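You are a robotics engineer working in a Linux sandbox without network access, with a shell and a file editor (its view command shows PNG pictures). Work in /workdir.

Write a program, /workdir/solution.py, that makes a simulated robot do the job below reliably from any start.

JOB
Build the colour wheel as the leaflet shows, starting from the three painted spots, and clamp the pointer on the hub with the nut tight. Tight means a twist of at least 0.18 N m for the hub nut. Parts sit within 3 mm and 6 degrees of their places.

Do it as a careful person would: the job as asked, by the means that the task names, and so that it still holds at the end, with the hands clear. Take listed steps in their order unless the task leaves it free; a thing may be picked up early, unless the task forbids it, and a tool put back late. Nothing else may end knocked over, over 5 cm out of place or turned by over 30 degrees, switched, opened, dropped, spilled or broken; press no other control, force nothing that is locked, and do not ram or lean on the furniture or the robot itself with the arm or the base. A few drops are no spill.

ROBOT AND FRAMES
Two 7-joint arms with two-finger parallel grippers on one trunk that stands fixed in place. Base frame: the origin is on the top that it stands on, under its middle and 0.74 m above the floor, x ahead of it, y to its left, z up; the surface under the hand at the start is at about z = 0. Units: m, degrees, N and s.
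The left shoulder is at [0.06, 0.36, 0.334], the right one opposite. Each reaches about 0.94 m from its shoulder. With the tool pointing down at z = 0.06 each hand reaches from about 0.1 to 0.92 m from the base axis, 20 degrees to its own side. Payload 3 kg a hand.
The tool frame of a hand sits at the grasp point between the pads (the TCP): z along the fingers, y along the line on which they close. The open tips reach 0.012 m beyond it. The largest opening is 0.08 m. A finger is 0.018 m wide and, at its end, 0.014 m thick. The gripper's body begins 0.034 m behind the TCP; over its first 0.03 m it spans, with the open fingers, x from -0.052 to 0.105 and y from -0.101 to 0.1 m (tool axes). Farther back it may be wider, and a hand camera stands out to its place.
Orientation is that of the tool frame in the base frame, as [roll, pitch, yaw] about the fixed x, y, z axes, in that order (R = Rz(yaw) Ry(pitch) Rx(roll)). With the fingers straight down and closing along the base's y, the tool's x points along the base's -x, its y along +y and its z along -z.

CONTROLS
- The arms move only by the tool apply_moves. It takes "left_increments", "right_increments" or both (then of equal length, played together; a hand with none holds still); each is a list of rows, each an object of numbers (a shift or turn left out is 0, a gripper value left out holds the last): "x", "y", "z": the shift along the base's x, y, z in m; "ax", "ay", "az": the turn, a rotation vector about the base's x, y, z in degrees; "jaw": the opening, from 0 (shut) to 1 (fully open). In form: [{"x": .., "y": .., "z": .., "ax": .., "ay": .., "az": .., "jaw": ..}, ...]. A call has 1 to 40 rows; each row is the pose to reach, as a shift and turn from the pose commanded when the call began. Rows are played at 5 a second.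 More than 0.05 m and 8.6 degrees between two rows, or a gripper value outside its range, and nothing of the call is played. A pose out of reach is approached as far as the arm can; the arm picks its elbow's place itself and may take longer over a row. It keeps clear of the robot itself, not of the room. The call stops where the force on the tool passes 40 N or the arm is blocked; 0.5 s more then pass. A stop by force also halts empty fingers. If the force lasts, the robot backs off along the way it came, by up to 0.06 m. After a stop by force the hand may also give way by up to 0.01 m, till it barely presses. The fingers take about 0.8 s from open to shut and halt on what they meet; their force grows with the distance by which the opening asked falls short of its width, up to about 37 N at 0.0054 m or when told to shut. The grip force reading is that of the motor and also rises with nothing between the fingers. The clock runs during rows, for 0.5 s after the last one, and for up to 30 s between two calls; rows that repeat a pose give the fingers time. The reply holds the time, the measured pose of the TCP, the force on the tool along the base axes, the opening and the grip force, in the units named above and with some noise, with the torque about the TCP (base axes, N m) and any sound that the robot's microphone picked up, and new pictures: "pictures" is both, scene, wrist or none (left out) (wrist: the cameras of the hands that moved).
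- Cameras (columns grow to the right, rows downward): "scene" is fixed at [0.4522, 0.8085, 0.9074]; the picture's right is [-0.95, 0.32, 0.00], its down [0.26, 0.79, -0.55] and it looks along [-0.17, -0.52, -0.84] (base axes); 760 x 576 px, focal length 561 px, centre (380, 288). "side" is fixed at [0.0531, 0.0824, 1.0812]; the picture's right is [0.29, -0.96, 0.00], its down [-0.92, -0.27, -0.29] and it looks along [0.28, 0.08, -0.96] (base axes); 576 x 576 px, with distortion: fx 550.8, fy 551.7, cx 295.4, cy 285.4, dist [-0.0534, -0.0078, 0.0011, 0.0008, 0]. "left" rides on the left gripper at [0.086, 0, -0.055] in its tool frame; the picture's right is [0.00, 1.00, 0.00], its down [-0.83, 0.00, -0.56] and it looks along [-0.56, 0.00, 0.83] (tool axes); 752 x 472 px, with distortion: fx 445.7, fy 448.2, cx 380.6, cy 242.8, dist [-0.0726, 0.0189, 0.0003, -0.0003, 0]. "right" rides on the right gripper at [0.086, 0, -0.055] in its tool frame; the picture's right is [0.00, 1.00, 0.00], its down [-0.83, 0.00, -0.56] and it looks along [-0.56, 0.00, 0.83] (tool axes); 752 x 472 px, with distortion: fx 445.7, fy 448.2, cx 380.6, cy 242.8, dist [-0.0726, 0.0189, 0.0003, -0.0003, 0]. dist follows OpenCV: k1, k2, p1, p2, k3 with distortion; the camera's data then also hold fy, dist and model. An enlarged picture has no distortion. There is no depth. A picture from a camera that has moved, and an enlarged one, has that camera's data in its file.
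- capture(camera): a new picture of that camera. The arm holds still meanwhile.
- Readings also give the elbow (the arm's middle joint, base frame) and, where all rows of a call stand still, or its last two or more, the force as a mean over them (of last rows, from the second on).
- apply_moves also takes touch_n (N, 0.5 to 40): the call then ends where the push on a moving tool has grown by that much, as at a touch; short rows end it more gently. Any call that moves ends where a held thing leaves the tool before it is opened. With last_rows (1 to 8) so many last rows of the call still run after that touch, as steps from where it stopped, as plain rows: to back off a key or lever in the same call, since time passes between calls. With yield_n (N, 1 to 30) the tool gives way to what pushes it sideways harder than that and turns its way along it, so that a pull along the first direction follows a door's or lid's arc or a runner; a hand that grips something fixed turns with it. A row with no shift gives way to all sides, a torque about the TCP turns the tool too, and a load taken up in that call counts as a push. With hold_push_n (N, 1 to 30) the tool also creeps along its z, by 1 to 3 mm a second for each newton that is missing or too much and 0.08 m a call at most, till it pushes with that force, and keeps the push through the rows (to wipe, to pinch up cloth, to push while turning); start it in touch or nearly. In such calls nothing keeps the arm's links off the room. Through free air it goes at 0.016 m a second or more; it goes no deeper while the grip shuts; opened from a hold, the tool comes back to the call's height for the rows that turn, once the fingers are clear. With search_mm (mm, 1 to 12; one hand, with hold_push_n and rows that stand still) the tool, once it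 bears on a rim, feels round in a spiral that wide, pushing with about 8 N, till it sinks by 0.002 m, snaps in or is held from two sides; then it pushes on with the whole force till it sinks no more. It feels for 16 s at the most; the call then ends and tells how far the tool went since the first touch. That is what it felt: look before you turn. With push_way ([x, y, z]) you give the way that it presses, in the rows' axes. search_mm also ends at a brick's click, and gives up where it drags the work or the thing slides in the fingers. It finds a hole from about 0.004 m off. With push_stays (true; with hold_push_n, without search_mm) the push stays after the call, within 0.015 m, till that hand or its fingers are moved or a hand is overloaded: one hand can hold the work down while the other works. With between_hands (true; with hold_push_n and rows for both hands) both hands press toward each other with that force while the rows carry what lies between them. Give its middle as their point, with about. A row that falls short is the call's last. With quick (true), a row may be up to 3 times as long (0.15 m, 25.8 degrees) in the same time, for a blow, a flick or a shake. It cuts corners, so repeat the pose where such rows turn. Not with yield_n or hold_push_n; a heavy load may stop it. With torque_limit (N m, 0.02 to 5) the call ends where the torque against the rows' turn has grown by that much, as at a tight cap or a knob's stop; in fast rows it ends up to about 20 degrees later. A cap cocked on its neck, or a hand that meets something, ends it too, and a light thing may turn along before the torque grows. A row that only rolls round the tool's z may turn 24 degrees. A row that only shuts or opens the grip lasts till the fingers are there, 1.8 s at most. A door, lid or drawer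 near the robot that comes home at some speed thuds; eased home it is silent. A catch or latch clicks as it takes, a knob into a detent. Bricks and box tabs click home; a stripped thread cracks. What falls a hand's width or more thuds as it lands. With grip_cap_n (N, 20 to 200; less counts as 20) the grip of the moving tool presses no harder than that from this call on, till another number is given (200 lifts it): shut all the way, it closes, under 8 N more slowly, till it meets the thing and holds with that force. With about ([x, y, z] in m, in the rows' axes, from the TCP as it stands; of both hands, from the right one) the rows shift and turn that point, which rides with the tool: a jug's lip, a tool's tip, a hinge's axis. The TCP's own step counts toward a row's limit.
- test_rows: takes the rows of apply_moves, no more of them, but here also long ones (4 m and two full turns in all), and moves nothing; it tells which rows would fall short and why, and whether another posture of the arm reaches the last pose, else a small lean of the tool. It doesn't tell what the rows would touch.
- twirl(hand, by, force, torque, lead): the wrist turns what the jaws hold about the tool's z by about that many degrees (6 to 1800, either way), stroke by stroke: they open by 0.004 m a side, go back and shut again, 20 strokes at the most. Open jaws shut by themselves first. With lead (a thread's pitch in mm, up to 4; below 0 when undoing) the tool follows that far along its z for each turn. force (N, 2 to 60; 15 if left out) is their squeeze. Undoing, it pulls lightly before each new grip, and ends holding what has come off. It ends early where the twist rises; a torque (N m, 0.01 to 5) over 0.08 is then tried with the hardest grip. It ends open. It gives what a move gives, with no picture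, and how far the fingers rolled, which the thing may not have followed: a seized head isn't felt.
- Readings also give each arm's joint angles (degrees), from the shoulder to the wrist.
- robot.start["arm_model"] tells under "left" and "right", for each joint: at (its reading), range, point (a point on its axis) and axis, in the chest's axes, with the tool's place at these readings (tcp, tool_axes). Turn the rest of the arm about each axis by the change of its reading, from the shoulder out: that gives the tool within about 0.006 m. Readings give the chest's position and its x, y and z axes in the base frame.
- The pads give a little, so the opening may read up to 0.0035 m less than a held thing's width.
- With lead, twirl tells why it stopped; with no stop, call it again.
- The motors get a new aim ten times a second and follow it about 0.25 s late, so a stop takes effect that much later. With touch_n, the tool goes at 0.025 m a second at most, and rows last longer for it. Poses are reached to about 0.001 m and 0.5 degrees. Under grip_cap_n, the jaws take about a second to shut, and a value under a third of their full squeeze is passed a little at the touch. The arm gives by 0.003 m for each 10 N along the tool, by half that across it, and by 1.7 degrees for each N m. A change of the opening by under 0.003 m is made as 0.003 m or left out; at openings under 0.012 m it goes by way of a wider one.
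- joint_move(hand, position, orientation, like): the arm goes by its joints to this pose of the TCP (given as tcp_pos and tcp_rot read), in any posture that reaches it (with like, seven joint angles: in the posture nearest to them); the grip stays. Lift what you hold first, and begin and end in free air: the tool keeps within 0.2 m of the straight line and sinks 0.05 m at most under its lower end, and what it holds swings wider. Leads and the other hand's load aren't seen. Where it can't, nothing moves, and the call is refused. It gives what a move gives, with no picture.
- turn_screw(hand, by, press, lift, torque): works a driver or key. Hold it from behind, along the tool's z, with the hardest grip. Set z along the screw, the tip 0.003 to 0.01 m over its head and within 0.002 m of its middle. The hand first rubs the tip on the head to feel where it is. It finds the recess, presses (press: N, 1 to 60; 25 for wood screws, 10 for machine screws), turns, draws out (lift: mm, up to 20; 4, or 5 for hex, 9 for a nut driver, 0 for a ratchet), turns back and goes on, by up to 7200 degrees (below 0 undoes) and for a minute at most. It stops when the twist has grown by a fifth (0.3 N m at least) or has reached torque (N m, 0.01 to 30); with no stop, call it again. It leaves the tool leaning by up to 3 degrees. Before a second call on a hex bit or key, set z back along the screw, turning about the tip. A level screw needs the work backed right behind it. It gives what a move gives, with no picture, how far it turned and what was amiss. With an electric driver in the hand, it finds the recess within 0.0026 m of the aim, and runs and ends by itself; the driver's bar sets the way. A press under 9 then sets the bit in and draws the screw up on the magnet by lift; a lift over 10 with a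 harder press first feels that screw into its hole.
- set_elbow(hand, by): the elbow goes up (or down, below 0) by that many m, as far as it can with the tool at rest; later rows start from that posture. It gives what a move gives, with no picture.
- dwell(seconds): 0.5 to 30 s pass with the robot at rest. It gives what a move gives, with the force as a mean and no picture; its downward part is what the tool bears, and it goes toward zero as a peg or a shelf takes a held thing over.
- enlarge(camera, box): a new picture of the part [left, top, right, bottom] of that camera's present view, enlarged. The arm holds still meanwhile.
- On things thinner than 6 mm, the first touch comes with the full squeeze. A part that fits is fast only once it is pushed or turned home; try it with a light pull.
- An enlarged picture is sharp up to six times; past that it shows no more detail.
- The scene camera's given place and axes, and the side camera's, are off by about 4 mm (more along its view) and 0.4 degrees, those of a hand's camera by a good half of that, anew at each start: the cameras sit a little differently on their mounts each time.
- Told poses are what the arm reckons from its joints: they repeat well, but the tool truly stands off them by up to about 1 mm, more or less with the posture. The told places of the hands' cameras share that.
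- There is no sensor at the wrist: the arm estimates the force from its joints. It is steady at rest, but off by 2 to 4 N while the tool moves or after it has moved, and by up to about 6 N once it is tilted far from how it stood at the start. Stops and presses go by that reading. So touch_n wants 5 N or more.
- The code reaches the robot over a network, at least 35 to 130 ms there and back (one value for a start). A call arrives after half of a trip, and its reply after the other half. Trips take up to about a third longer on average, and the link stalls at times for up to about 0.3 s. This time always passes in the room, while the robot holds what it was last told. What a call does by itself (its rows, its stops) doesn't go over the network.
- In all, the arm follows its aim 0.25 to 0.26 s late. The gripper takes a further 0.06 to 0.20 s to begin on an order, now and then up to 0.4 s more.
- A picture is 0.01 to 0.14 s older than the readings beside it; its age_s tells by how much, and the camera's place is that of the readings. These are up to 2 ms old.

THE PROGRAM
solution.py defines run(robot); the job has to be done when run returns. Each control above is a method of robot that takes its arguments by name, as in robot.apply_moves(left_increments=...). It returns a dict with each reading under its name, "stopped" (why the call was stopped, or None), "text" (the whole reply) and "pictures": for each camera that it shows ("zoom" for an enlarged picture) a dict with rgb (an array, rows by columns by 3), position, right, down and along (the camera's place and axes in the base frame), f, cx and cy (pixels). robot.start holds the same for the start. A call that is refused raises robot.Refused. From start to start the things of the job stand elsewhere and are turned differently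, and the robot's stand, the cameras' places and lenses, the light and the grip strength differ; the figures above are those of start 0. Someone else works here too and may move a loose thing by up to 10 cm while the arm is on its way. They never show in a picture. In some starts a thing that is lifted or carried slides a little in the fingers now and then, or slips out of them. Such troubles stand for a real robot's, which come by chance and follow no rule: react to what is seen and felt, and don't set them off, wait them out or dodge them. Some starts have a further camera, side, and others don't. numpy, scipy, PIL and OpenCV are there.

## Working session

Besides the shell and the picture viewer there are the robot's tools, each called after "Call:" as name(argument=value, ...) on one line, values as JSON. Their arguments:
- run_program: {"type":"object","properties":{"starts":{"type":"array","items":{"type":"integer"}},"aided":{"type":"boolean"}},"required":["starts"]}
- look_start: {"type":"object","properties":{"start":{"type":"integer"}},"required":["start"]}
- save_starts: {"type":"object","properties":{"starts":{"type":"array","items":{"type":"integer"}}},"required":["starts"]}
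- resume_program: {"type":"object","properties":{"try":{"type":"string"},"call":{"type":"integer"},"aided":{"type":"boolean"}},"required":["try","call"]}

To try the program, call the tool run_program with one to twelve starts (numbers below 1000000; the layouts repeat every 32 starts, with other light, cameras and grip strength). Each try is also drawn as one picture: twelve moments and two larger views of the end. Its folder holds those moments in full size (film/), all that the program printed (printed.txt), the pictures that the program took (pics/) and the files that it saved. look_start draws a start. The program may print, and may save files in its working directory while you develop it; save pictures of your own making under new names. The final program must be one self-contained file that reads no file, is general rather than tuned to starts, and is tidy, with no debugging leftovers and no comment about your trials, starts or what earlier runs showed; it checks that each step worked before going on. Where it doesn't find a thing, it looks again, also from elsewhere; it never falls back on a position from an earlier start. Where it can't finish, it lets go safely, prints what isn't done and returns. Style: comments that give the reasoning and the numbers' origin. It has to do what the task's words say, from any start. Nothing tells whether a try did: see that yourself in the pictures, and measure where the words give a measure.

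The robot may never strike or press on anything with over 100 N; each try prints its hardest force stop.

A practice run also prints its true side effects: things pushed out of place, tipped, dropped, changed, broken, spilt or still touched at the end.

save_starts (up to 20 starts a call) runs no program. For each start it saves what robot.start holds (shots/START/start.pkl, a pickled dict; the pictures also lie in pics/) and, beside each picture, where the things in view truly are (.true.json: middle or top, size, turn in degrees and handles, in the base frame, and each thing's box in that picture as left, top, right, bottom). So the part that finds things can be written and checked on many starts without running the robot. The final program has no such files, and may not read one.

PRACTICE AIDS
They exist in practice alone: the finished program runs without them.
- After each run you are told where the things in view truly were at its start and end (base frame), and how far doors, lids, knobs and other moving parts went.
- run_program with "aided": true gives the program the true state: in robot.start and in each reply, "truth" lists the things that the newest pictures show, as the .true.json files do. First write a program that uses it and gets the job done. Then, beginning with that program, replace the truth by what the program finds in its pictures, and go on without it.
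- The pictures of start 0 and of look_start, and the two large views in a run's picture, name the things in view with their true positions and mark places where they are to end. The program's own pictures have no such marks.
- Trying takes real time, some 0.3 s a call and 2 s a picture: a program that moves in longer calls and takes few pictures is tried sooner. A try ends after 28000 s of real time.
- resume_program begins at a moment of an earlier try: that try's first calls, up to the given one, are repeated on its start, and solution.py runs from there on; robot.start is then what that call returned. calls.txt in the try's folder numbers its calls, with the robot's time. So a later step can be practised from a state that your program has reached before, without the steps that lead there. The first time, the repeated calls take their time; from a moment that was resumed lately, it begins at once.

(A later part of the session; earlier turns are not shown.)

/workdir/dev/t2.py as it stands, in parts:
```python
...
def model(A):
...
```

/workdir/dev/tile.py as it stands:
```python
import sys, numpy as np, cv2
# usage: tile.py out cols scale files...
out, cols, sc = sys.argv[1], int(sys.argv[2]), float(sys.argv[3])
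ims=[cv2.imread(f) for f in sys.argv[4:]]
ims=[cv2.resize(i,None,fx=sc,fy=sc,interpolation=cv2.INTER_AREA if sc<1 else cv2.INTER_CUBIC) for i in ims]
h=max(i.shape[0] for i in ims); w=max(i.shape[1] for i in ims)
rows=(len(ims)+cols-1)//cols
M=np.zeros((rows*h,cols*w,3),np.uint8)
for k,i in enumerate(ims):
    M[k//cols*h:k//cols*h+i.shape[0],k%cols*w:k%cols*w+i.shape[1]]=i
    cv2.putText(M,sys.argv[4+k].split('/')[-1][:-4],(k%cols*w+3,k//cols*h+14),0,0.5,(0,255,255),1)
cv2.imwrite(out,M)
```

```bash
cd /workdir && git init -q 2>/dev/null; rm -rf .git; mv src/kin.py src/old_kin.txt && cat > src/00_head.py <<'E'
"""Build the colour wheel: 18 tiles into the disc's pockets, then the pointer and the nut.

All measuring is done with the hand cameras, by fitting models of the parts to the pictures.
Poses are 4 x 4 matrices in the base frame; lengths are in metres and angles in degrees.
"""
import itertools
from dataclasses import dataclass

import cv2
import numpy as np
from scipy import ndimage
from scipy.optimize import least_squares, linear_sum_assignment
from scipy.spatial import ConvexHull
from scipy.spatial.transform import Rotation


class Stuck(Exception):
    """The job cannot be carried on; the message says why."""


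# ---------------------------------------------------------------------------- geometry

X, Y, Z = np.eye(3)
inv = np.linalg.inv


def unit(v):
    return v / np.maximum(np.linalg.norm(v, axis=-1, keepdims=True), 1e-12)


def dot(a, b):
    return np.sum(a * b, axis=-1)


def wrap(degrees, period=360.0):
    return (degrees + period / 2) % period - period / 2


def turn(axis, degrees):
    """Rotation matrices about one unit axis, for one angle or an array of them."""
    a = np.radians(np.asarray(degrees, float))[..., None, None]
    k = np.cross(np.eye(3), axis)
    return np.eye(3) + np.sin(a) * k + (1 - np.cos(a)) * (k @ k)


def angle_about(axis, a, b):
    """The turn about an axis that brings vector a round to vector b."""
    return np.degrees(np.arctan2(dot(axis, np.cross(a, b)),
                                 dot(a, b) - dot(axis, a) * dot(axis, b)))


def frame(position=(0, 0, 0), rot=np.eye(3)):
    pose = np.eye(4)
    pose[:3, :3], pose[:3, 3] = rot, position
    return pose


def spin(degrees, axis=Z):
    return frame(rot=turn(axis, degrees))


def screw(step):
    """The pose for a shift (first three numbers) and a rotation vector in degrees (last three)."""
    return frame(step[:3], cv2.Rodrigues(np.radians(step[3:6]))[0])


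def unscrew(pose):
    return np.r_[pose[:3, 3], Rotation.from_matrix(pose[:3, :3]).as_rotvec(degrees=True)]


def place(pose, points):
    return np.asarray(points, float) @ pose[:3, :3].T + pose[:3, 3]


def raised(pose, height):
    return frame(height * Z) @ pose


def heading(pose):
    return np.degrees(np.arctan2(pose[1, 0], pose[0, 0]))


def slant(pose):
    """How far a pose's z axis is from the vertical."""
    return np.degrees(np.arccos(min(abs(pose[2, 2]), 1.0)))


def distance(a, b):
    return np.linalg.norm(a[:3, 3] - b[:3, 3])


def ring(radius, count, start=0.0):
    """Corners of a regular polygon in the plane z = 0, anticlockwise."""
    return radius * turn(Z, start + np.arange(count) * 360 / count)[:, :, 0]


def lattice(xs, ys, zs):
    return np.array(list(itertools.product(xs, ys, zs)), float)


E
cat > src/10_kin.py <<'E'
# ---------------------------------------------------------------------------- kinematics

class Chain:
    """Forward and closed-form inverse kinematics of one arm, from robot.start["arm_model"]."""

    def __init__(self, model, chest, chest_axes):
        axes = np.array(chest_axes, float)
        self.at = np.array(model["at"], float)
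        self.low, self.high = np.array(model["range"], float).T
        self.points = chest + np.array(model["point"], float) @ axes
        self.axes = unit(np.array(model["axis"], float) @ axes)
        self.tcp = chest + np.array(model["tcp"], float) @ axes
        tool = (np.array(model["tool_axes"], float) @ axes).T
        self.tool = Rotation.from_matrix(tool).as_matrix()
        self.shoulder, self.elbow, self.wrist = self.points[[1, 3, 5]]
        self.upper = np.linalg.norm(self.elbow - self.shoulder)
        self.fore = np.linalg.norm(self.wrist - self.elbow)

    def links(self, q):
        """For postures q (n x 7): how each link has moved since the start (n x 7 x 4 x 4)."""
        q = np.atleast_2d(q)
        moved = np.tile(np.eye(4), (len(q), 7, 1, 1))
        for j in range(7):
            own = turn(self.axes[j], q[:, j] - self.at[j])
            moved[:, j, :3, :3], moved[:, j, :3, 3] = own, self.points[j] - own @ self.points[j]
            if j:
                moved[:, j] = moved[:, j - 1] @ moved[:, j]
        return moved

    def forward(self, q):
        return self.links(q)[:, 6] @ frame(self.tcp, self.tool)

    def inverse(self, pose, step=2.0):
        """All postures for a tool pose, sampled over the one free motion of seven joints.

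        The pose and a value of joint 7 fix the wrist. Its distance from the shoulder gives
        joint 4, the direction to the shoulder joints 5 and 6, and what is left joints 1 to 3.
        """
        ax = self.axes
        hand = pose[:3, :3] @ self.tool.T
        q7 = np.arange(self.low[6] + 1, self.high[6], step)
        back7 = turn(ax[6], self.at[6] - q7)
        offset = self.points[6] + back7 @ (self.wrist - self.points[6]) - self.tcp
        wrist = pose[:3, 3] + offset @ hand.T
        span = np.linalg.norm(self.shoulder - wrist, axis=1)
        cosine = (self.upper ** 2 + self.fore ** 2 - span ** 2) / (2 * self.upper * self.fore)
        keep = np.abs(cosine) < 1
        q7, link6, wrist = q7[keep], hand @ back7[keep], wrist[keep]
        bend = angle_about(ax[3], self.shoulder - self.elbow, self.wrist - self.elbow)
        d4 = np.sign(bend) * np.degrees(np.arccos(cosine[keep])) - bend
        seen4 = self.elbow + turn(ax[3], -d4) @ (self.shoulder - self.elbow) - self.wrist
        seen6 = np.einsum("nji,nj->ni", link6, self.shoulder - wrist)
        found = []
        for d5, d6, ok in two_turns(ax[4], ax[5], unit(seen6), unit(seen4)):
            link3 = link6 @ turn(ax[5], -d6) @ turn(ax[4], -d5) @ turn(ax[3], -d4)
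            for d1, d2, fine in two_turns(ax[0], ax[1], ax[2], link3 @ ax[2]):
                rest = turn(ax[1], -d2) @ turn(ax[0], -d1) @ link3
                d3 = angle_about(ax[2], ax[3], rest @ ax[3])
                q = self.at + np.stack([d1, d2, d3, d4, d5, d6, q7 - self.at[6]], 1)
                found.append(q[ok & fine])
        middle = (self.low + self.high) / 2
        q = middle + wrap(np.concatenate(found) - middle)
        return q[self.slack(q) > 0]

    def slack(self, q):
        """Degrees left to the nearest joint limit."""
        return np.minimum(q - self.low, self.high - q).min(-1)


def two_turns(first, second, start, goal):
    """Both pairs of angles with turn(first) @ turn(second) @ start = goal, for square axes."""
    a, b = dot(goal, first), dot(start, second)
    rest = 1 - a * a - b * b
    for sign in (1, -1):
        between = (a[..., None] * first + np.asarray(b)[..., None] * second
                   + sign * np.sqrt(np.maximum(rest, 0))[..., None] * np.cross(first, second))
        yield angle_about(first, between, goal), angle_about(second, start, between), rest > 0


E
cat > src/20_room.py <<'E'
# ---------------------------------------------------------------------------- obstacles

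class Solid:
    """A convex obstacle, the hull of some corners, grown by a margin."""

    def __init__(self, corners, margin=0.0):
        self.planes = np.unique(ConvexHull(corners).equations.round(6), axis=0)
        self.margin = margin
        self.low, self.high = np.min(corners, 0), np.max(corners, 0)

    def gap(self, points):
        return (points @ self.planes[:, :3].T + self.planes[:, 3]).max(-1) - self.margin


class Rod:
    """An obstacle made of all points within a radius of a line piece."""

    def __init__(self, start, end, radius):
        self.start, self.along = np.array(start, float), np.subtract(end, start)
        self.margin = radius
        self.low, self.high = np.minimum(start, end), np.maximum(start, end)

    def gap(self, points):
        share = np.clip((points - self.start) @ self.along / dot(self.along, self.along), 0, 1)
        return np.linalg.norm(points - self.start - share[..., None] * self.along, axis=-1) - self.margin


AMPLE = 0.03  # gaps wider than this are all equally good


def clearance(room, points, radii=0.0):
    """The smallest gap of each row of balls (rows x balls x 3) to any obstacle, at most AMPLE."""
    radii = np.broadcast_to(radii, points.shape[:2])
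    low, high = points - (radii + AMPLE)[..., None], points + (radii + AMPLE)[..., None]
    least = np.full(points.shape[:2], AMPLE)
    for thing in room:
        near = ((high > thing.low - thing.margin) & (low < thing.high + thing.margin)).all(-1)
        if near.any():
            least[near] = np.minimum(least[near], thing.gap(points[near]) - radii[near])
    return least.min(1)


# The robot's own camera mast and its foot bracket stand between the arms and lean backwards.
MAST = [Rod((0.01, 0, 0), (0.01, 0, 0.05), 0.055), Rod((0.02, 0, 0), (-0.2, 0, 1.1), 0.06),
        Rod((0.055, 0, 0.105), (-0.1, 0, 0.105), 0.04)]
# The arms stay over the table, where the room's other furniture is not.
FENCE = [Solid(lattice((-2, 2), (0.92, 2), (-1, 2))), Solid(lattice((-2, 2), (-2, -0.62), (-1, 2))),
         Solid(lattice((-2, -0.28), (-2, 2), (-1, 2)))]

# Points on the hand in the tool frame: palm, body, the box on its back and the camera.
HAND = np.concatenate([
    lattice((-0.02, 0, 0.02), np.linspace(-0.092, 0.092, 11), [-0.034]),
    lattice((-0.024, 0.024), np.linspace(-0.101, 0.101, 9), (-0.043, -0.075, -0.11)),
    lattice((-0.052,), (-0.015, 0.015), (-0.045, -0.083)),
    lattice((0.045, 0.07, 0.105), (-0.014, 0.014), (-0.048, -0.082))])
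TIP = 0.012      # the finger tips lie this far beyond the TCP
FULL_JAW = 0.08
# One finger, its pad in the plane y = 0: 18 x 14.3 mm at the tip, thicker towards the palm.
FINGER = np.concatenate([
    lattice(np.linspace(-0.009, 0.009, 5), np.linspace(0, 0.0143, 4), [TIP]),
    lattice((-0.009, 0, 0.009), (0, 0.0143), [-0.0055]),
    lattice((-0.0105, 0, 0.0105), (0, 0.0253), (-0.022, -0.034))])


def fingers(opening):
    one = FINGER + opening / 2 * Y
    return one, one * (1, -1, 1)


def hand_points(opening, load=None):
    return np.concatenate([HAND, *fingers(opening)] + ([] if load is None else [load]))


def hand_clearance(room, poses, points):
    poses = np.asarray(poses)
    return clearance(room, points @ poses[:, :3, :3].transpose(0, 2, 1) + poses[:, None, :3, 3])


E
cat > src/30_arm.py <<'E'
# ---------------------------------------------------------------------------- moving an arm

DOWN = frame(rot=np.diag([-1.0, 1.0, -1.0]))  # fingers down, camera towards the robot
# The hand camera in the tool frame, with its axes right, down and along the view.
CAMERA = frame((0.086, 0, -0.055), np.array([[0, 1, 0], [-0.828, 0, -0.561], [-0.561, 0, 0.828]]).T)
# Cost of a degree in each joint: the shoulder moves the whole arm, the wrist very little.
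JOINT_WEIGHT = np.array([1.0, 1.0, 0.7, 1.0, 0.4, 0.6, 0.3])
SELF_GAP = 0.107  # the controller keeps the hand this far from the axis of an arm's column


class Arm:
    """One arm: its latest readings, the planning of its moves, and its camera."""

    def __init__(self, robot, side):
        start = robot.start
        self.robot, self.side = robot, side
        self.chain = chain = Chain(start["arm_model"][side], np.array(start["chest position"]),
                                   start["chest axes"])
        self.column = Rod(chain.shoulder * (1, 1, 0), chain.shoulder, SELF_GAP)
        # Balls round elbow, forearm and wrist, as (link, centre at the start, radius).
        balls = [(3, chain.elbow + s * chain.axes[3], 0.065) for s in (-0.04, 0.04)]
        balls += [(3, chain.elbow + s * (chain.wrist - chain.elbow), 0.07) for s in (0.25, 0.5, 0.75)]
        balls += [(4, chain.wrist + s * chain.axes[5], 0.06) for s in (-0.06, 0, 0.06)]
        balls += [(6, chain.tcp - s * chain.tool[:, 2], 0.055) for s in (0.15, 0.21, 0.26)]
        self.ball_link, centres, self.ball_radius = map(np.array, zip(*balls))
        self.ball_centre = np.c_[centres, np.ones(len(balls))]
        self.mount = np.zeros(6)  # correction of the camera's told pose, in its own frame
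        self.white = np.zeros(3)  # log colour of the grey disc in this camera
        self.load = None          # corners of the thing held, in the tool frame
        self.read(start)
        self.rest = self.q        # where it stands while the other arm works

    def read(self, reply):
        own = {key[len(self.side) + 1:]: value for key, value in reply.items()
               if key.startswith(self.side + "_")}
        rot = Rotation.from_euler("xyz", own["tcp_rot"], degrees=True).as_matrix()
        self.pose = frame(own["tcp_pos"], rot)
        self.q = np.array(own["joint angles"], float)
        self.force = np.array(own["contact_force"], float)
        self.opening = own["opening"]
        self.stopped = reply["stopped"]
        return reply

    def as_obstacles(self):
        """The resting arm, with the 3 cm that the controller keeps between the arms."""
        chain, moved = self.chain, self.chain.links(self.rest)[0]
        axle = moved[0, :3, :3] @ chain.axes[1] * 0.045
        joints = [chain.shoulder, place(moved[2], chain.elbow), place(moved[4], chain.wrist),
                  place(moved[6], chain.tcp - 0.2 * chain.tool[:, 2]), place(moved[6], chain.tcp)]
        return [self.column, Rod(chain.shoulder - axle, chain.shoulder + axle, 0.1),
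                *(Rod(a, b, r) for a, b, r in zip(joints, joints[1:], (0.1, 0.13, 0.12, 0.14)))]

    # ---- planning

    def link_clearance(self, room, q):
        moved = self.chain.links(q)[:, self.ball_link]
        return clearance(room, (moved @ self.ball_centre[..., None])[..., :3, 0], self.ball_radius)

    def clearance(self, room, q):
        hand = hand_clearance(room, self.chain.forward(q), hand_points(self.opening, self.load))
        return np.minimum(hand, self.link_clearance(room, q))

    def postures(self, room, poses):
        """Postures at the first pose from which the arm can go on through the others.

        Returns a few (cost, posture), cheapest first. Straight moves let the elbow sink back
        into the arm's plane, so postures with joint 3 near zero cost least.
        """
        first = now = None
        for pose in poses:
            q = self.chain.inverse(pose)
            q = q[(self.chain.slack(q) > 4) & (np.abs(q[:, 2]) < 75)]
            q = q[self.link_clearance(room, q) > 0] if len(q) else q
            if not len(q):
                return []
            if first is None:
                first, now, slack = q, q, self.chain.slack(q)
                continue
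            # A straight move takes the nearest posture; one further off is another branch.
            change = np.abs(now[:, None] - q[None]).max(-1)
            fine = change.min(1) < 35
            first, now = first[fine], q[change.argmin(1)[fine]]
            slack = np.minimum(slack[fine], self.chain.slack(now))
        cost = (np.abs(first[:, 2]) + 0.25 * np.abs(first[:, 4]) + 3 * np.maximum(15 - slack, 0)
                + 0.1 * np.linalg.norm((first - self.q) * JOINT_WEIGHT, axis=1))
        best = []
        for i in np.argsort(cost):
            if len(best) < 3 and all(np.abs(first[i] - q).max() > 60 for _, q in best):
                best.append((cost[i], first[i]))
        return best

    def passable(self, room, a, b):
        """Whether turning the joints evenly from a to b keeps clear, and keeps a load low."""
        q = np.linspace(a, b, 3 + int(np.abs((b - a) * JOINT_WEIGHT).max() / 1.5))
        if self.load is not None:
            poses = self.chain.forward(q)
            for track, allowed in ((poses[:, 2, 3], 0.02), (poses[:, 2, 2], 0.05)):
                if np.abs(track - np.linspace(track[0], track[-1], len(q))).max() > allowed:
                    return False
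        gaps = self.clearance(room, q)
        return gaps.min() >= min(0.012, gaps[0] - 0.002, gaps[-1] - 0.002) and gaps.min() > -0.01

    def halfway(self, room, a, b):
        """Clear postures near the middle of a and b, with the tool's height and slant between."""
        ends, middle = self.chain.forward([a, b]), self.chain.forward((a + b) / 2)[0]
        axis = unit(ends[:, :3, 2].sum(0))
        level = Rotation.align_vectors([axis], [middle[:3, 2]])[0].as_matrix()
        middle = frame((*middle[:2, 3], ends[:, 2, 3].mean()), level @ middle[:3, :3])
        shifts = np.concatenate([[0 * Z]] + [np.r_[ring(r, 8), [r * Z]] for r in (0.03, 0.07, 0.12, 0.2)])
        poses = np.array([frame(shift) @ middle for shift in shifts])
        poses = poses[hand_clearance(room, poses, hand_points(self.opening, self.load)) > 0.02]
        found = []
        for pose in poses[:8]:
            q = self.chain.inverse(pose, 4.0)
            q = q[self.chain.slack(q) > 3]
            off = np.linalg.norm((q - (a + b) / 2) * JOINT_WEIGHT, axis=1)
            for i in np.argsort(off)[:8:2]:
                if self.link_clearance(room, q[i])[0] > 0.012:
                    found.append((off[i], q[i]))
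                    break
        return [q for _, q in sorted(found, key=lambda item: item[0])[:2]]

    def route(self, room, a, b, depth=4):
        """Postures that lead from a to b, found by bending the way at its middle; or None."""
        if self.passable(room, a, b):
            return [b]
        for via in self.halfway(room, a, b) if depth else []:
            first = self.route(room, a, via, depth - 1)
            second = first and self.route(room, via, b, depth - 1)
            if second:
                return first + second
        return None

    # ---- moving

    def travel(self, room, plans):
        """Go to the first pose of the best plan; a plan is (cost, poses to be reached in turn).

        Returns the index of the plan taken, or None where none can be reached.
        """
        options = [(cost + extra, i, q) for i, (extra, poses) in enumerate(plans)
                   for cost, q in self.postures(room, poses)]
        for _, i, goal in sorted(options, key=lambda option: option[0])[:8]:
            way = self.route(room, self.q, goal)
            try:
                while way and self.stopped != "way":
                    skip = next((k for k in range(len(way) - 1, 0, -1)
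                                 if self.passable(room, self.q, way[k])), 0)
                    self.swing(way[skip])
                    way = way[skip + 1:]
            except self.robot.Refused as e:
                print("refused", e)
                continue
            if way is not None:
                return i
        return None

    def swing(self, q):
        pose = self.chain.forward(q)[0]
        euler = Rotation.from_matrix(pose[:3, :3]).as_euler("xyz", degrees=True)
        self.read(self.robot.joint_move(hand=self.side, position=pose[:3, 3].tolist(),
                                        orientation=euler.tolist(), like=q.tolist()))

    def rows(self, goal, stride=0.03):
        """Rows for a straight move from the measured pose, which takes up the arm's sag."""
        step = unscrew(frame(goal[:3, 3] - self.pose[:3, 3], goal[:3, :3] @ self.pose[:3, :3].T))
        count = int(max(np.linalg.norm(step[:3]) / stride, np.linalg.norm(step[3:]) / 7)) + 1
        return [dict(zip(("x", "y", "z", "ax", "ay", "az"), (step * k / count).tolist()))
                for k in range(1, count + 1)]

    def play(self, rows, **options):
        return self.read(self.robot.apply_moves(**{self.side + "_increments": rows}, **options))

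    def slide(self, goal, stride=0.03, **options):
        self.play(self.rows(goal, stride), **options)
        return distance(self.pose, goal) < 0.003

    def in_reach(self, goal):
        text = self.robot.test_rows(**{self.side + "_increments": self.rows(goal)})["text"]
        return "fall short" not in text

    def set_jaw(self, opening):
        self.play([{"jaw": float(np.clip(opening / FULL_JAW, 0, 1))}])

    def look(self):
        picture = self.read(self.robot.capture(camera=self.side))["pictures"][self.side]
        return View(self, picture)


E
cat > dev/build.py <<'E'
import sys, glob
# usage: build.py [extra tail files]; joins src/NN_*.py into solution.py
parts=sorted(glob.glob('/workdir/src/[0-9][0-9]_*.py'))
upto=None
args=sys.argv[1:]
if args and args[0].isdigit(): upto=args.pop(0); parts=[p for p in parts if p.split('/')[-1][:2]<=upto]
text=''.join(open(p).read() for p in parts+args)
open('/workdir/solution.py','w').write(text.rstrip()+'\n')
print(len(text.splitlines()),'lines')
E
cat > dev/survey_tail.py <<'E'
import pickle, time
class View:
    def __init__(s, arm, picture): s.pic=picture
def overhead(point, height, yaws=range(0,360,90), tip=0):
    """camera poses looking at a point"""
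    return [frame(point) @ spin(yaw) @ spin(tip, X) @ frame(height*Z) @ spin(180, X) @ inv(CAMERA) for yaw in yaws]
def run(robot):
    L, R = arms = Arm(robot,'left'), Arm(robot,'right')
    other={L:R,R:L}
    disc=[t for t in robot.start['truth'] if 'disc' in t['name']][0]['centre'][:2]
    def room(a):
        return MAST+FENCE+[a.column,*other[a].as_obstacles(),Solid(lattice((-2,2),(-2,2),(-1,0.06))),
            Solid(np.r_[lattice((0.42,2),(-2,2),[0]),lattice((0.58,2),(-2,2),[0.32])]),Solid(lattice((0.65,2),(-2,2),(-1,2)))]
    log=[]
    def snap(a,tag):
        a.look(); log.append((tag,a.side,a.pose,a.opening,a.q))
    def go(a,poses,tag):
        t=time.time(); c=robot.start['clock']
        i=a.travel(room(a),[(0,[p]) for p in poses])
        print(tag,a.side,i,np.round(a.q).astype(int).tolist(),a.stopped,round(time.time()-t,1))
        return i is not None
    def park(a):
        s=1 if a is L else -1
        p=frame(a.chain.shoulder*(1,1,0))@spin(70 if a is L else -10)@frame((0.36,0,0.34))@DOWN
        go(a,[p],'park'); a.rest=a.q
    for a in arms:
        g=a.pose.copy(); g[2,3]=max(g[2,3],0.36); g[0,3]=min(g[0,3],0.44); a.slide(g); a.rest=a.q
    park(R)
    for a,pts in ((L,[(0.42,0.38),(0.42,0.6),(0.25,0.6),(0.27,0.4)]),(R,[(0.25,-0.15),(0.42,-0.15),(0.42,0.06),(0.25,0.06)])):
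        for p in pts:
            if go(a,overhead((*p,0),0.36,(90,270)),'survey'): snap(a,'survey')
        for k,(h,tip,yaws) in enumerate(((0.3,0,(90,)),(0.24,0,(270,)),(0.26,-25,(0,)),(0.26,-25,(180,)))):
            if go(a,[p for d in (0,-20,20) for p in overhead((*disc,0.017),h,[y+d for y in yaws],tip)],'disc'): snap(a,'disc')
        if a is L:
            if go(a,[frame((disc[0]+0.04,disc[1],0.3))@DOWN],'leaflet'): snap(a,'leaflet')
        park(a)
    pickle.dump(log,open('log.pkl','wb'))
E
python3 dev/build.py dev/survey_tail.py
```

```text
483 lines
```

Call:
run_program(starts=[3], aided=true)

```text
start 3: the program crashed; ended at 10 s after 5 calls; force stops 0; side effects: none; picture: runs/011_start3/film.png
truly, at the start (base frame, m): colour wheel disc middle [0.352, 0.191, 0.028], turned -90.0 degrees; primrose tint tile middle [0.521, -0.091, 0.01], turned 152.0 degrees; peach tint tile middle [0.391, -0.107, 0.011], turned -90.0 degrees; rose tint tile middle [0.394, 0.487, 0.011], turned -90.0 degrees; lilac tint tile middle [0.201, -0.077, 0.011], turned -19.0 degrees; sky tint tile middle [0.237, -0.004, 0.011], turned 135.0 degrees; mint tint tile middle [0.306, 0.405, 0.011], turned -31.0 degrees; yellow hue tile middle [0.182, 0.398, 0.01], turned 97.0 degrees; yellow orange hue tile middle [0.314, 0.488, 0.011], turned -90.0 degrees; orange hue tile middle [0.476, -0.005, 0.011], turned 83.0 degrees; red orange hue tile middle [0.314, 0.58, 0.011], turned -90.0 degrees; red hue tile middle [0.324, -0.101, 0.011], turned 130.0 degrees; red violet hue tile middle [0.393, 0.395, 0.011], turned -90.0 degrees; violet hue tile middle [0.337, -0.201, 0.011], turned 69.0 degrees; blue violet hue tile middle [0.206, 0.496, 0.011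], turned 36.0 degrees; blue hue tile middle [0.186, -0.24, 0.011], turned -41.0 degrees
truly, at the end (base frame, m): colour wheel disc middle [0.352, 0.191, 0.028], turned -90.0 degrees; primrose tint tile middle [0.521, -0.091, 0.01], turned 152.0 degrees; peach tint tile middle [0.391, -0.107, 0.011], turned -90.0 degrees; rose tint tile middle [0.394, 0.487, 0.011], turned -90.0 degrees; lilac tint tile middle [0.201, -0.077, 0.011], turned -19.0 degrees; sky tint tile middle [0.237, -0.004, 0.011], turned 135.0 degrees; mint tint tile middle [0.306, 0.405, 0.011], turned -31.0 degrees; yellow hue tile middle [0.182, 0.398, 0.01], turned 97.0 degrees; yellow orange hue tile middle [0.314, 0.488, 0.011], turned -90.0 degrees; orange hue tile middle [0.476, -0.005, 0.011], turned 83.0 degrees; red orange hue tile middle [0.314, 0.58, 0.011], turned -90.0 degrees; red hue tile middle [0.324, -0.101, 0.011], turned 130.0 degrees; red violet hue tile middle [0.393, 0.395, 0.011], turned -90.0 degrees; violet hue tile middle [0.337, -0.201, 0.011], turned 69.0 degrees; blue violet hue tile middle [0.206, 0.496, 0.011], turned 36.0 degrees; blue hue tile middle [0.186, -0.24, 0.011], turned -41.0 degrees
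park right 0 [-10, -34, 0, 150, 0, 64, 0] None 1.3
survey left 1 [-21, -29, 2, 158, -147, -21, -46] None 2.2
Traceback (most recent call last):
  File "solution.py", line 477, in run
    if go(a,overhead((*p,0),0.36,(90,270)),'survey'): snap(a,'survey')
                                                      ~~~~^^^^^^^^^^^^
  File "solution.py", line 462, in snap
    a.look(); log.append((tag,a.side,a.pose,a.opening,a.q))
    ~~~~~~^^
  File "solution.py", line 443, in look
    picture = self.read(self.robot.capture(camera=self.side))["pictures"][self.side]
              ~~~~~~~~~^^^^^^^^^^^^^^^^^^^^^^^^^^^^^^^^^^^^^^
  File "solution.py", line 293, in read
    rot = Rotation.from_euler("xyz", own["tcp_rot"], degrees=True).as_matrix()
                                     ~~~^^^^^^^^^^^
KeyError: 'tcp_rot'
```

```bash
cd /workdir && python3 - <<'E'
import re
p='src/30_arm.py'; s=open(p).read()
s=s.replace('''        picture = self.read(self.robot.capture(camera=self.side))["pictures"][self.side]
        return View(self, picture)''','''        """A picture after a still row, so that it is not older than the end of the last move."""
        return View(self, self.play([{"z": 0.0}], pictures="wrist")["pictures"][self.side])''')
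open(p,'w').write(s)
E
python3 dev/build.py dev/survey_tail.py
```

```text
483 lines
```

Call:
run_program(starts=[3], aided=true)

```text
start 3: the program ran to its end; ended at 82 s after 40 calls; force stops 0; side effects: none; picture: runs/012_start3/film.png
truly, at the start (base frame, m): colour wheel disc middle [0.352, 0.191, 0.028], turned -90.0 degrees; primrose tint tile middle [0.521, -0.091, 0.01], turned 152.0 degrees; peach tint tile middle [0.391, -0.107, 0.011], turned -90.0 degrees; rose tint tile middle [0.394, 0.487, 0.011], turned -90.0 degrees; lilac tint tile middle [0.201, -0.077, 0.011], turned -19.0 degrees; sky tint tile middle [0.237, -0.004, 0.011], turned 135.0 degrees; mint tint tile middle [0.306, 0.405, 0.011], turned -31.0 degrees; yellow hue tile middle [0.182, 0.398, 0.01], turned 97.0 degrees; yellow orange hue tile middle [0.314, 0.488, 0.011], turned -90.0 degrees; orange hue tile middle [0.476, -0.005, 0.011], turned 83.0 degrees; red orange hue tile middle [0.314, 0.58, 0.011], turned -90.0 degrees; red hue tile middle [0.324, -0.101, 0.011], turned 130.0 degrees; red violet hue tile middle [0.393, 0.395, 0.011], turned -90.0 degrees; violet hue tile middle [0.337, -0.201, 0.011], turned 69.0 degrees; blue violet hue tile middle [0.206, 0.496, 0.011], turned 36.0 degrees; blue hue tile middle [0.186, -0.24, 0.011], turned -41.0 degrees
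truly, at the end (base frame, m): colour wheel disc middle [0.352, 0.191, 0.028], turned -90.0 degrees; primrose tint tile middle [0.521, -0.091, 0.01], turned 152.0 degrees; peach tint tile middle [0.391, -0.107, 0.011], turned -90.0 degrees; rose tint tile middle [0.394, 0.487, 0.011], turned -90.0 degrees; lilac tint tile middle [0.201, -0.077, 0.011], turned -19.0 degrees; sky tint tile middle [0.237, -0.004, 0.011], turned 135.0 degrees; mint tint tile middle [0.306, 0.405, 0.011], turned -31.0 degrees; yellow hue tile middle [0.182, 0.398, 0.01], turned 97.0 degrees; yellow orange hue tile middle [0.314, 0.488, 0.011], turned -90.0 degrees; orange hue tile middle [0.476, -0.005, 0.011], turned 83.0 degrees; red orange hue tile middle [0.314, 0.58, 0.011], turned -90.0 degrees; red hue tile middle [0.324, -0.101, 0.011], turned 130.0 degrees; red violet hue tile middle [0.393, 0.395, 0.011], turned -90.0 degrees; violet hue tile middle [0.337, -0.201, 0.011], turned 69.0 degrees; blue violet hue tile middle [0.206, 0.496, 0.011], turned 36.0 degrees; blue hue tile middle [0.186, -0.24, 0.011], turned -41.0 degrees
park right 0 [-10, -34, 0, 150, 0, 64, 0] None 1.2
survey left 1 [-19, -29, 1, 158, -150, -21, -44] None 2.1
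survey left 1 [-38, -28, 0, 165, 54, 26, 96] None 2.6
survey left 0 [-37, -15, 2, 145, -19, 80, -27] None 1.7
survey left 0 [-9, -25, 3, 153, -3, 86, -6] None 1.1
disc left 2 [26, -6, -10, 141, 19, 74, 26] None 0.9
disc left 1 [24, -21, -2, 169, -144, 3, -34] None 2.2
disc left 2 [27, -23, 2, 166, -8, 44, -36] None 1.8
disc left 1 [33, -21, 1, 166, 16, 34, 90] None 1.7
leaflet left 0 [30, -29, -3, 152, -2, 57, 28] None 1.0
park left 0 [-70, -34, 0, 150, 0, 64, 0] None 1.7
survey right 0 [30, -18, 2, 147, 18, 81, 24] None 1.2
survey right 1 [34, -33, -1, 168, -53, 23, -101] None 1.6
survey right 1 [73, -4, -16, 138, -52, 38, -83] None 0.9
survey right 1 [81, -13, -2, 147, -47, 50, -68] None 0.6
disc right 2 [53, 45, 2, 67, 17, 97, 32] None 1.4
disc right 0 [67, 21, 4, 119, -56, 42, -66] None 1.4
disc right 1 [60, 25, 2, 110, 1, 36, -188] None 1.6
disc right 2 [63, 22, -2, 110, -8, 54, -44] None 1.9
park right 0 [-10, -34, 0, 150, 0, 64, 0] None 2.2
```

```bash
cd /workdir; ls runs/012_start3 runs/012_start3/pics | tr '\n' ' '; python3 dev/tile.py view/a.png 4 0.62 $(ls runs/012_start3/pics/*.png | grep -v /000_)
```

```text
runs/012_start3: calls.txt film film.png log.pkl pics printed.txt solution.py  runs/012_start3/pics: 000_left.json 000_left.png 000_right.json 000_right.png 000_scene.json 000_scene.png 000_side.json 000_side.png 006_left.json 006_left.png 010_left.json 010_left.png 012_left.json 012_left.png 015_left.json 015_left.png 017_left.json 017_left.png 020_left.json 020_left.png 022_left.json 022_left.png 025_left.json 025_left.png 028_left.json 028_left.png 032_right.json 032_right.png 034_right.json 034_right.png 037_right.json 037_right.png 039_right.json 039_right.png 042_right.json 042_right.png 044_right.json 044_right.png 047_right.json 047_right.png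 050_right.json 050_right.png 
```

View /workdir/view/a.png

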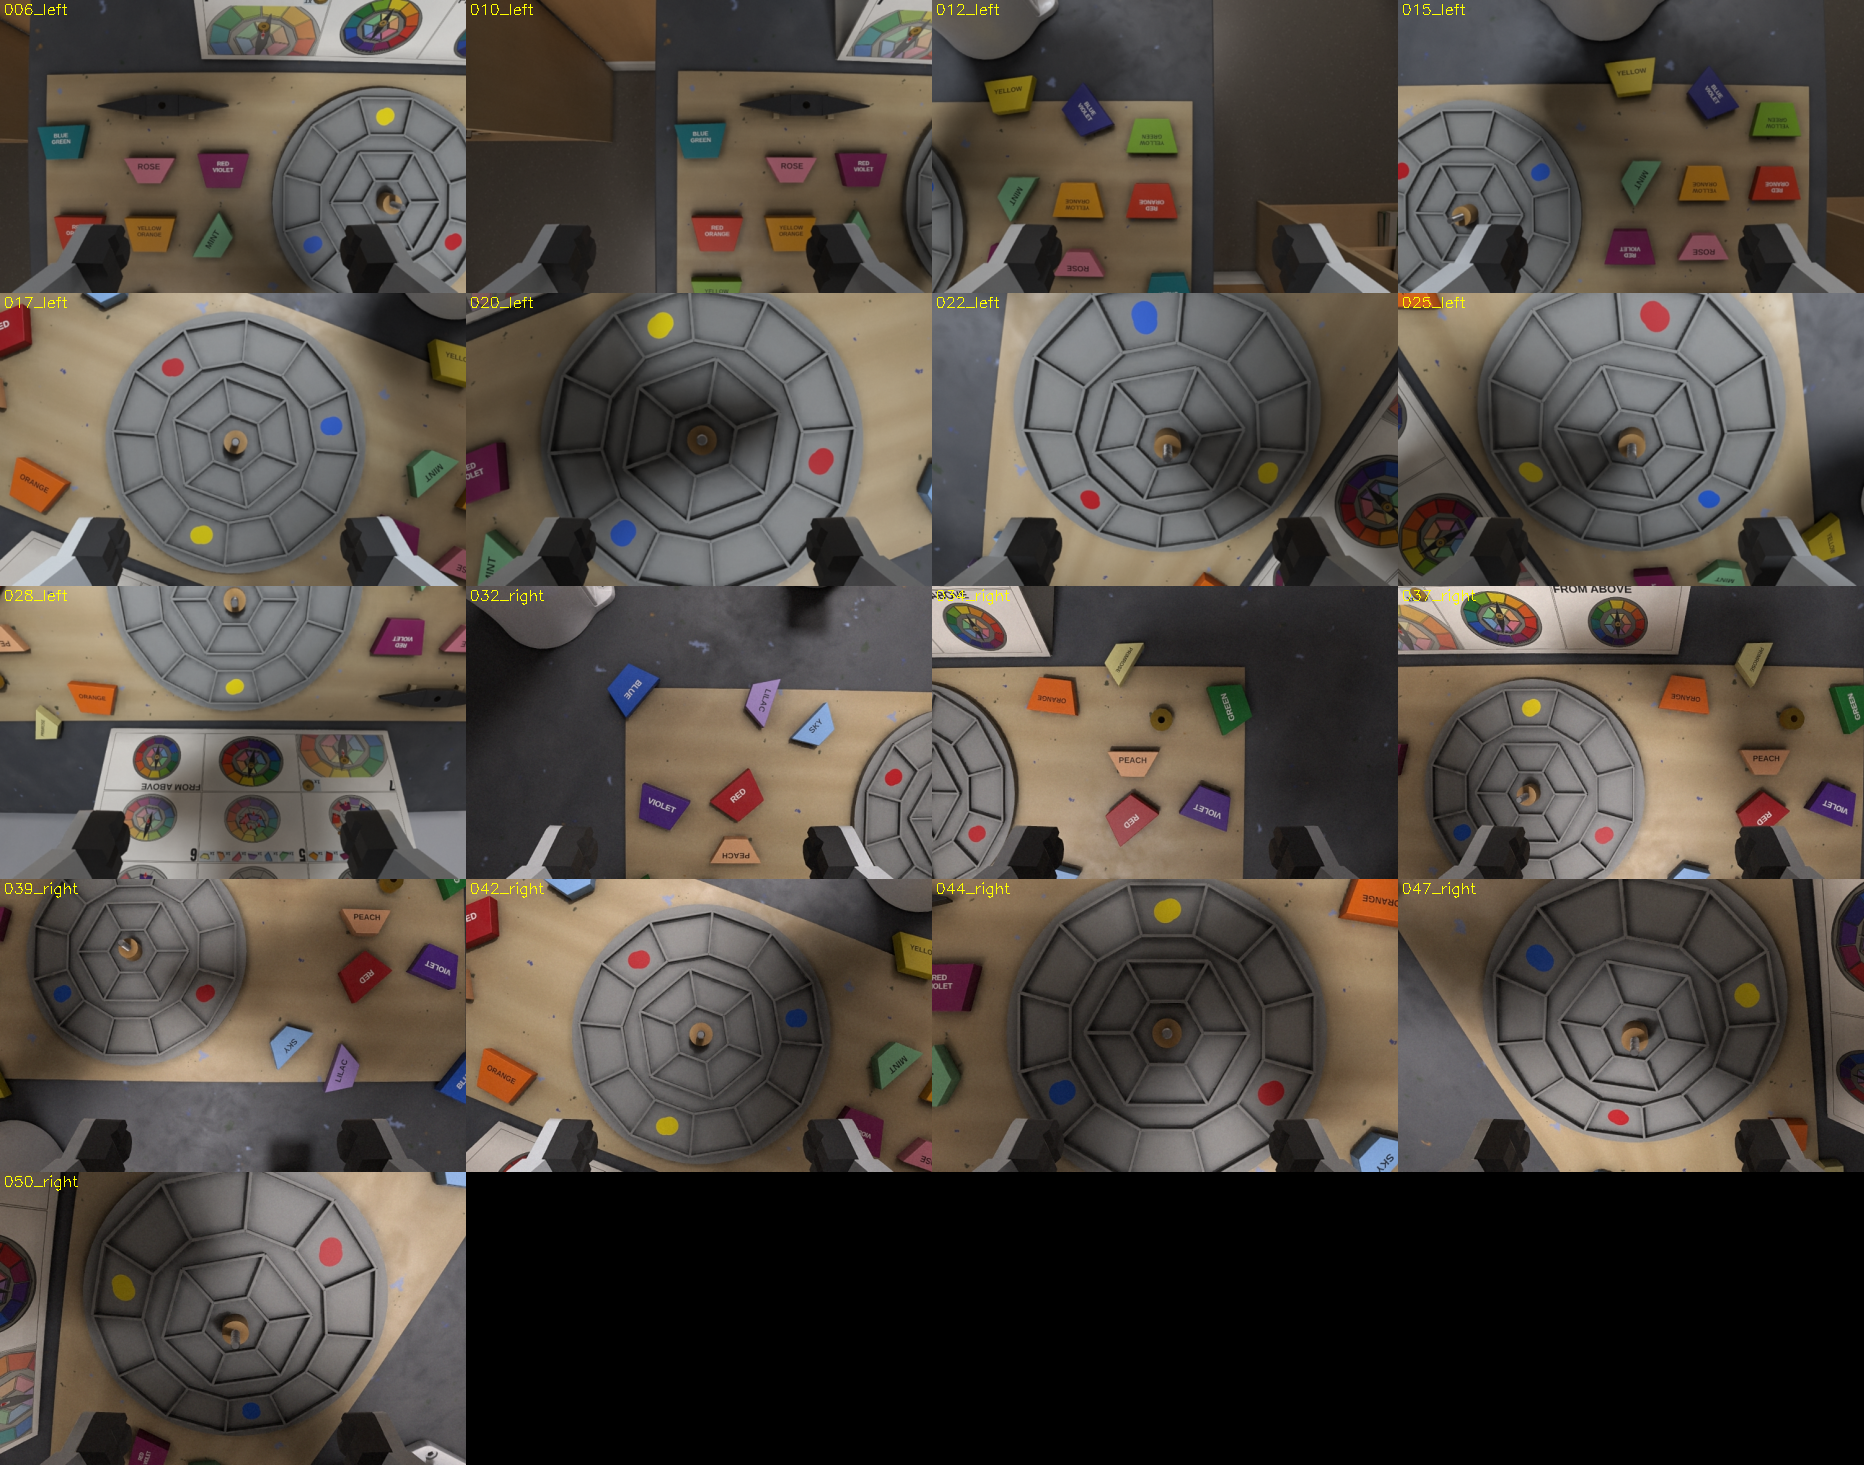

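```bash
cd /workdir && python3 - <<'E'
p='dev/survey_tail.py'; s=open(p).read()
s=s.replace('''        a.look(); log.append((tag,a.side,a.pose,a.opening,a.q))''','''        o=a.play([{"z":0.0}],pictures="wrist"); log.append(dict(tag=tag,side=a.side,pose=a.pose,opening=a.opening,q=a.q,truth=o.get('truth'),pic=o['pictures'][a.side]))''')
s=s.replace("print(tag,a.side,i,np.round(a.q).astype(int).tolist(),a.stopped,round(time.time()-t,1))","if i is None or a.stopped: print(tag,a.side,i,np.round(a.q).astype(int).tolist(),a.stopped,round(time.time()-t,1))")
s=s.replace("((L,[(0.42,0.38),(0.42,0.6),(0.25,0.6),(0.27,0.4)]),(R,[(0.25,-0.15),(0.42,-0.15),(0.42,0.06),(0.25,0.06)]))",
 "((L,[(disc[0]+0.06,disc[1]+0.3),(disc[0]-0.08,disc[1]+0.28)]),(R,[(disc[0]-0.08,disc[1]-0.3),(disc[0]+0.06,disc[1]-0.3)]))")
s=s.replace("    park(R)\n","    park(R)\n    if go(L,overhead((0.33,0.25,0),0.45,(90,270)),'first'): snap(L,'first')\n")
s=s.replace("        park(a)\n","""        for t in [t for t in robot.start['truth'] if t['name'].split()[0] in (('rose','mint') if a is L else ('peach','primrose'))]:
            if go(a,[frame((*t['centre'][:2],0.085))@spin(t['yaw']+y)@DOWN for y in (0,180)],'close'): snap(a,'close')
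        park(a)
""")
s=s.replace("lattice((0.42,2),(-2,2),[0]),lattice((0.58,2),(-2,2),[0.32])","lattice((0.47,2),(-2,2),[0]),lattice((0.62,2),(-2,2),[0.32])")
open(p,'w').write(s)
E
python3 dev/build.py dev/survey_tail.py
```

```text
486 lines
```

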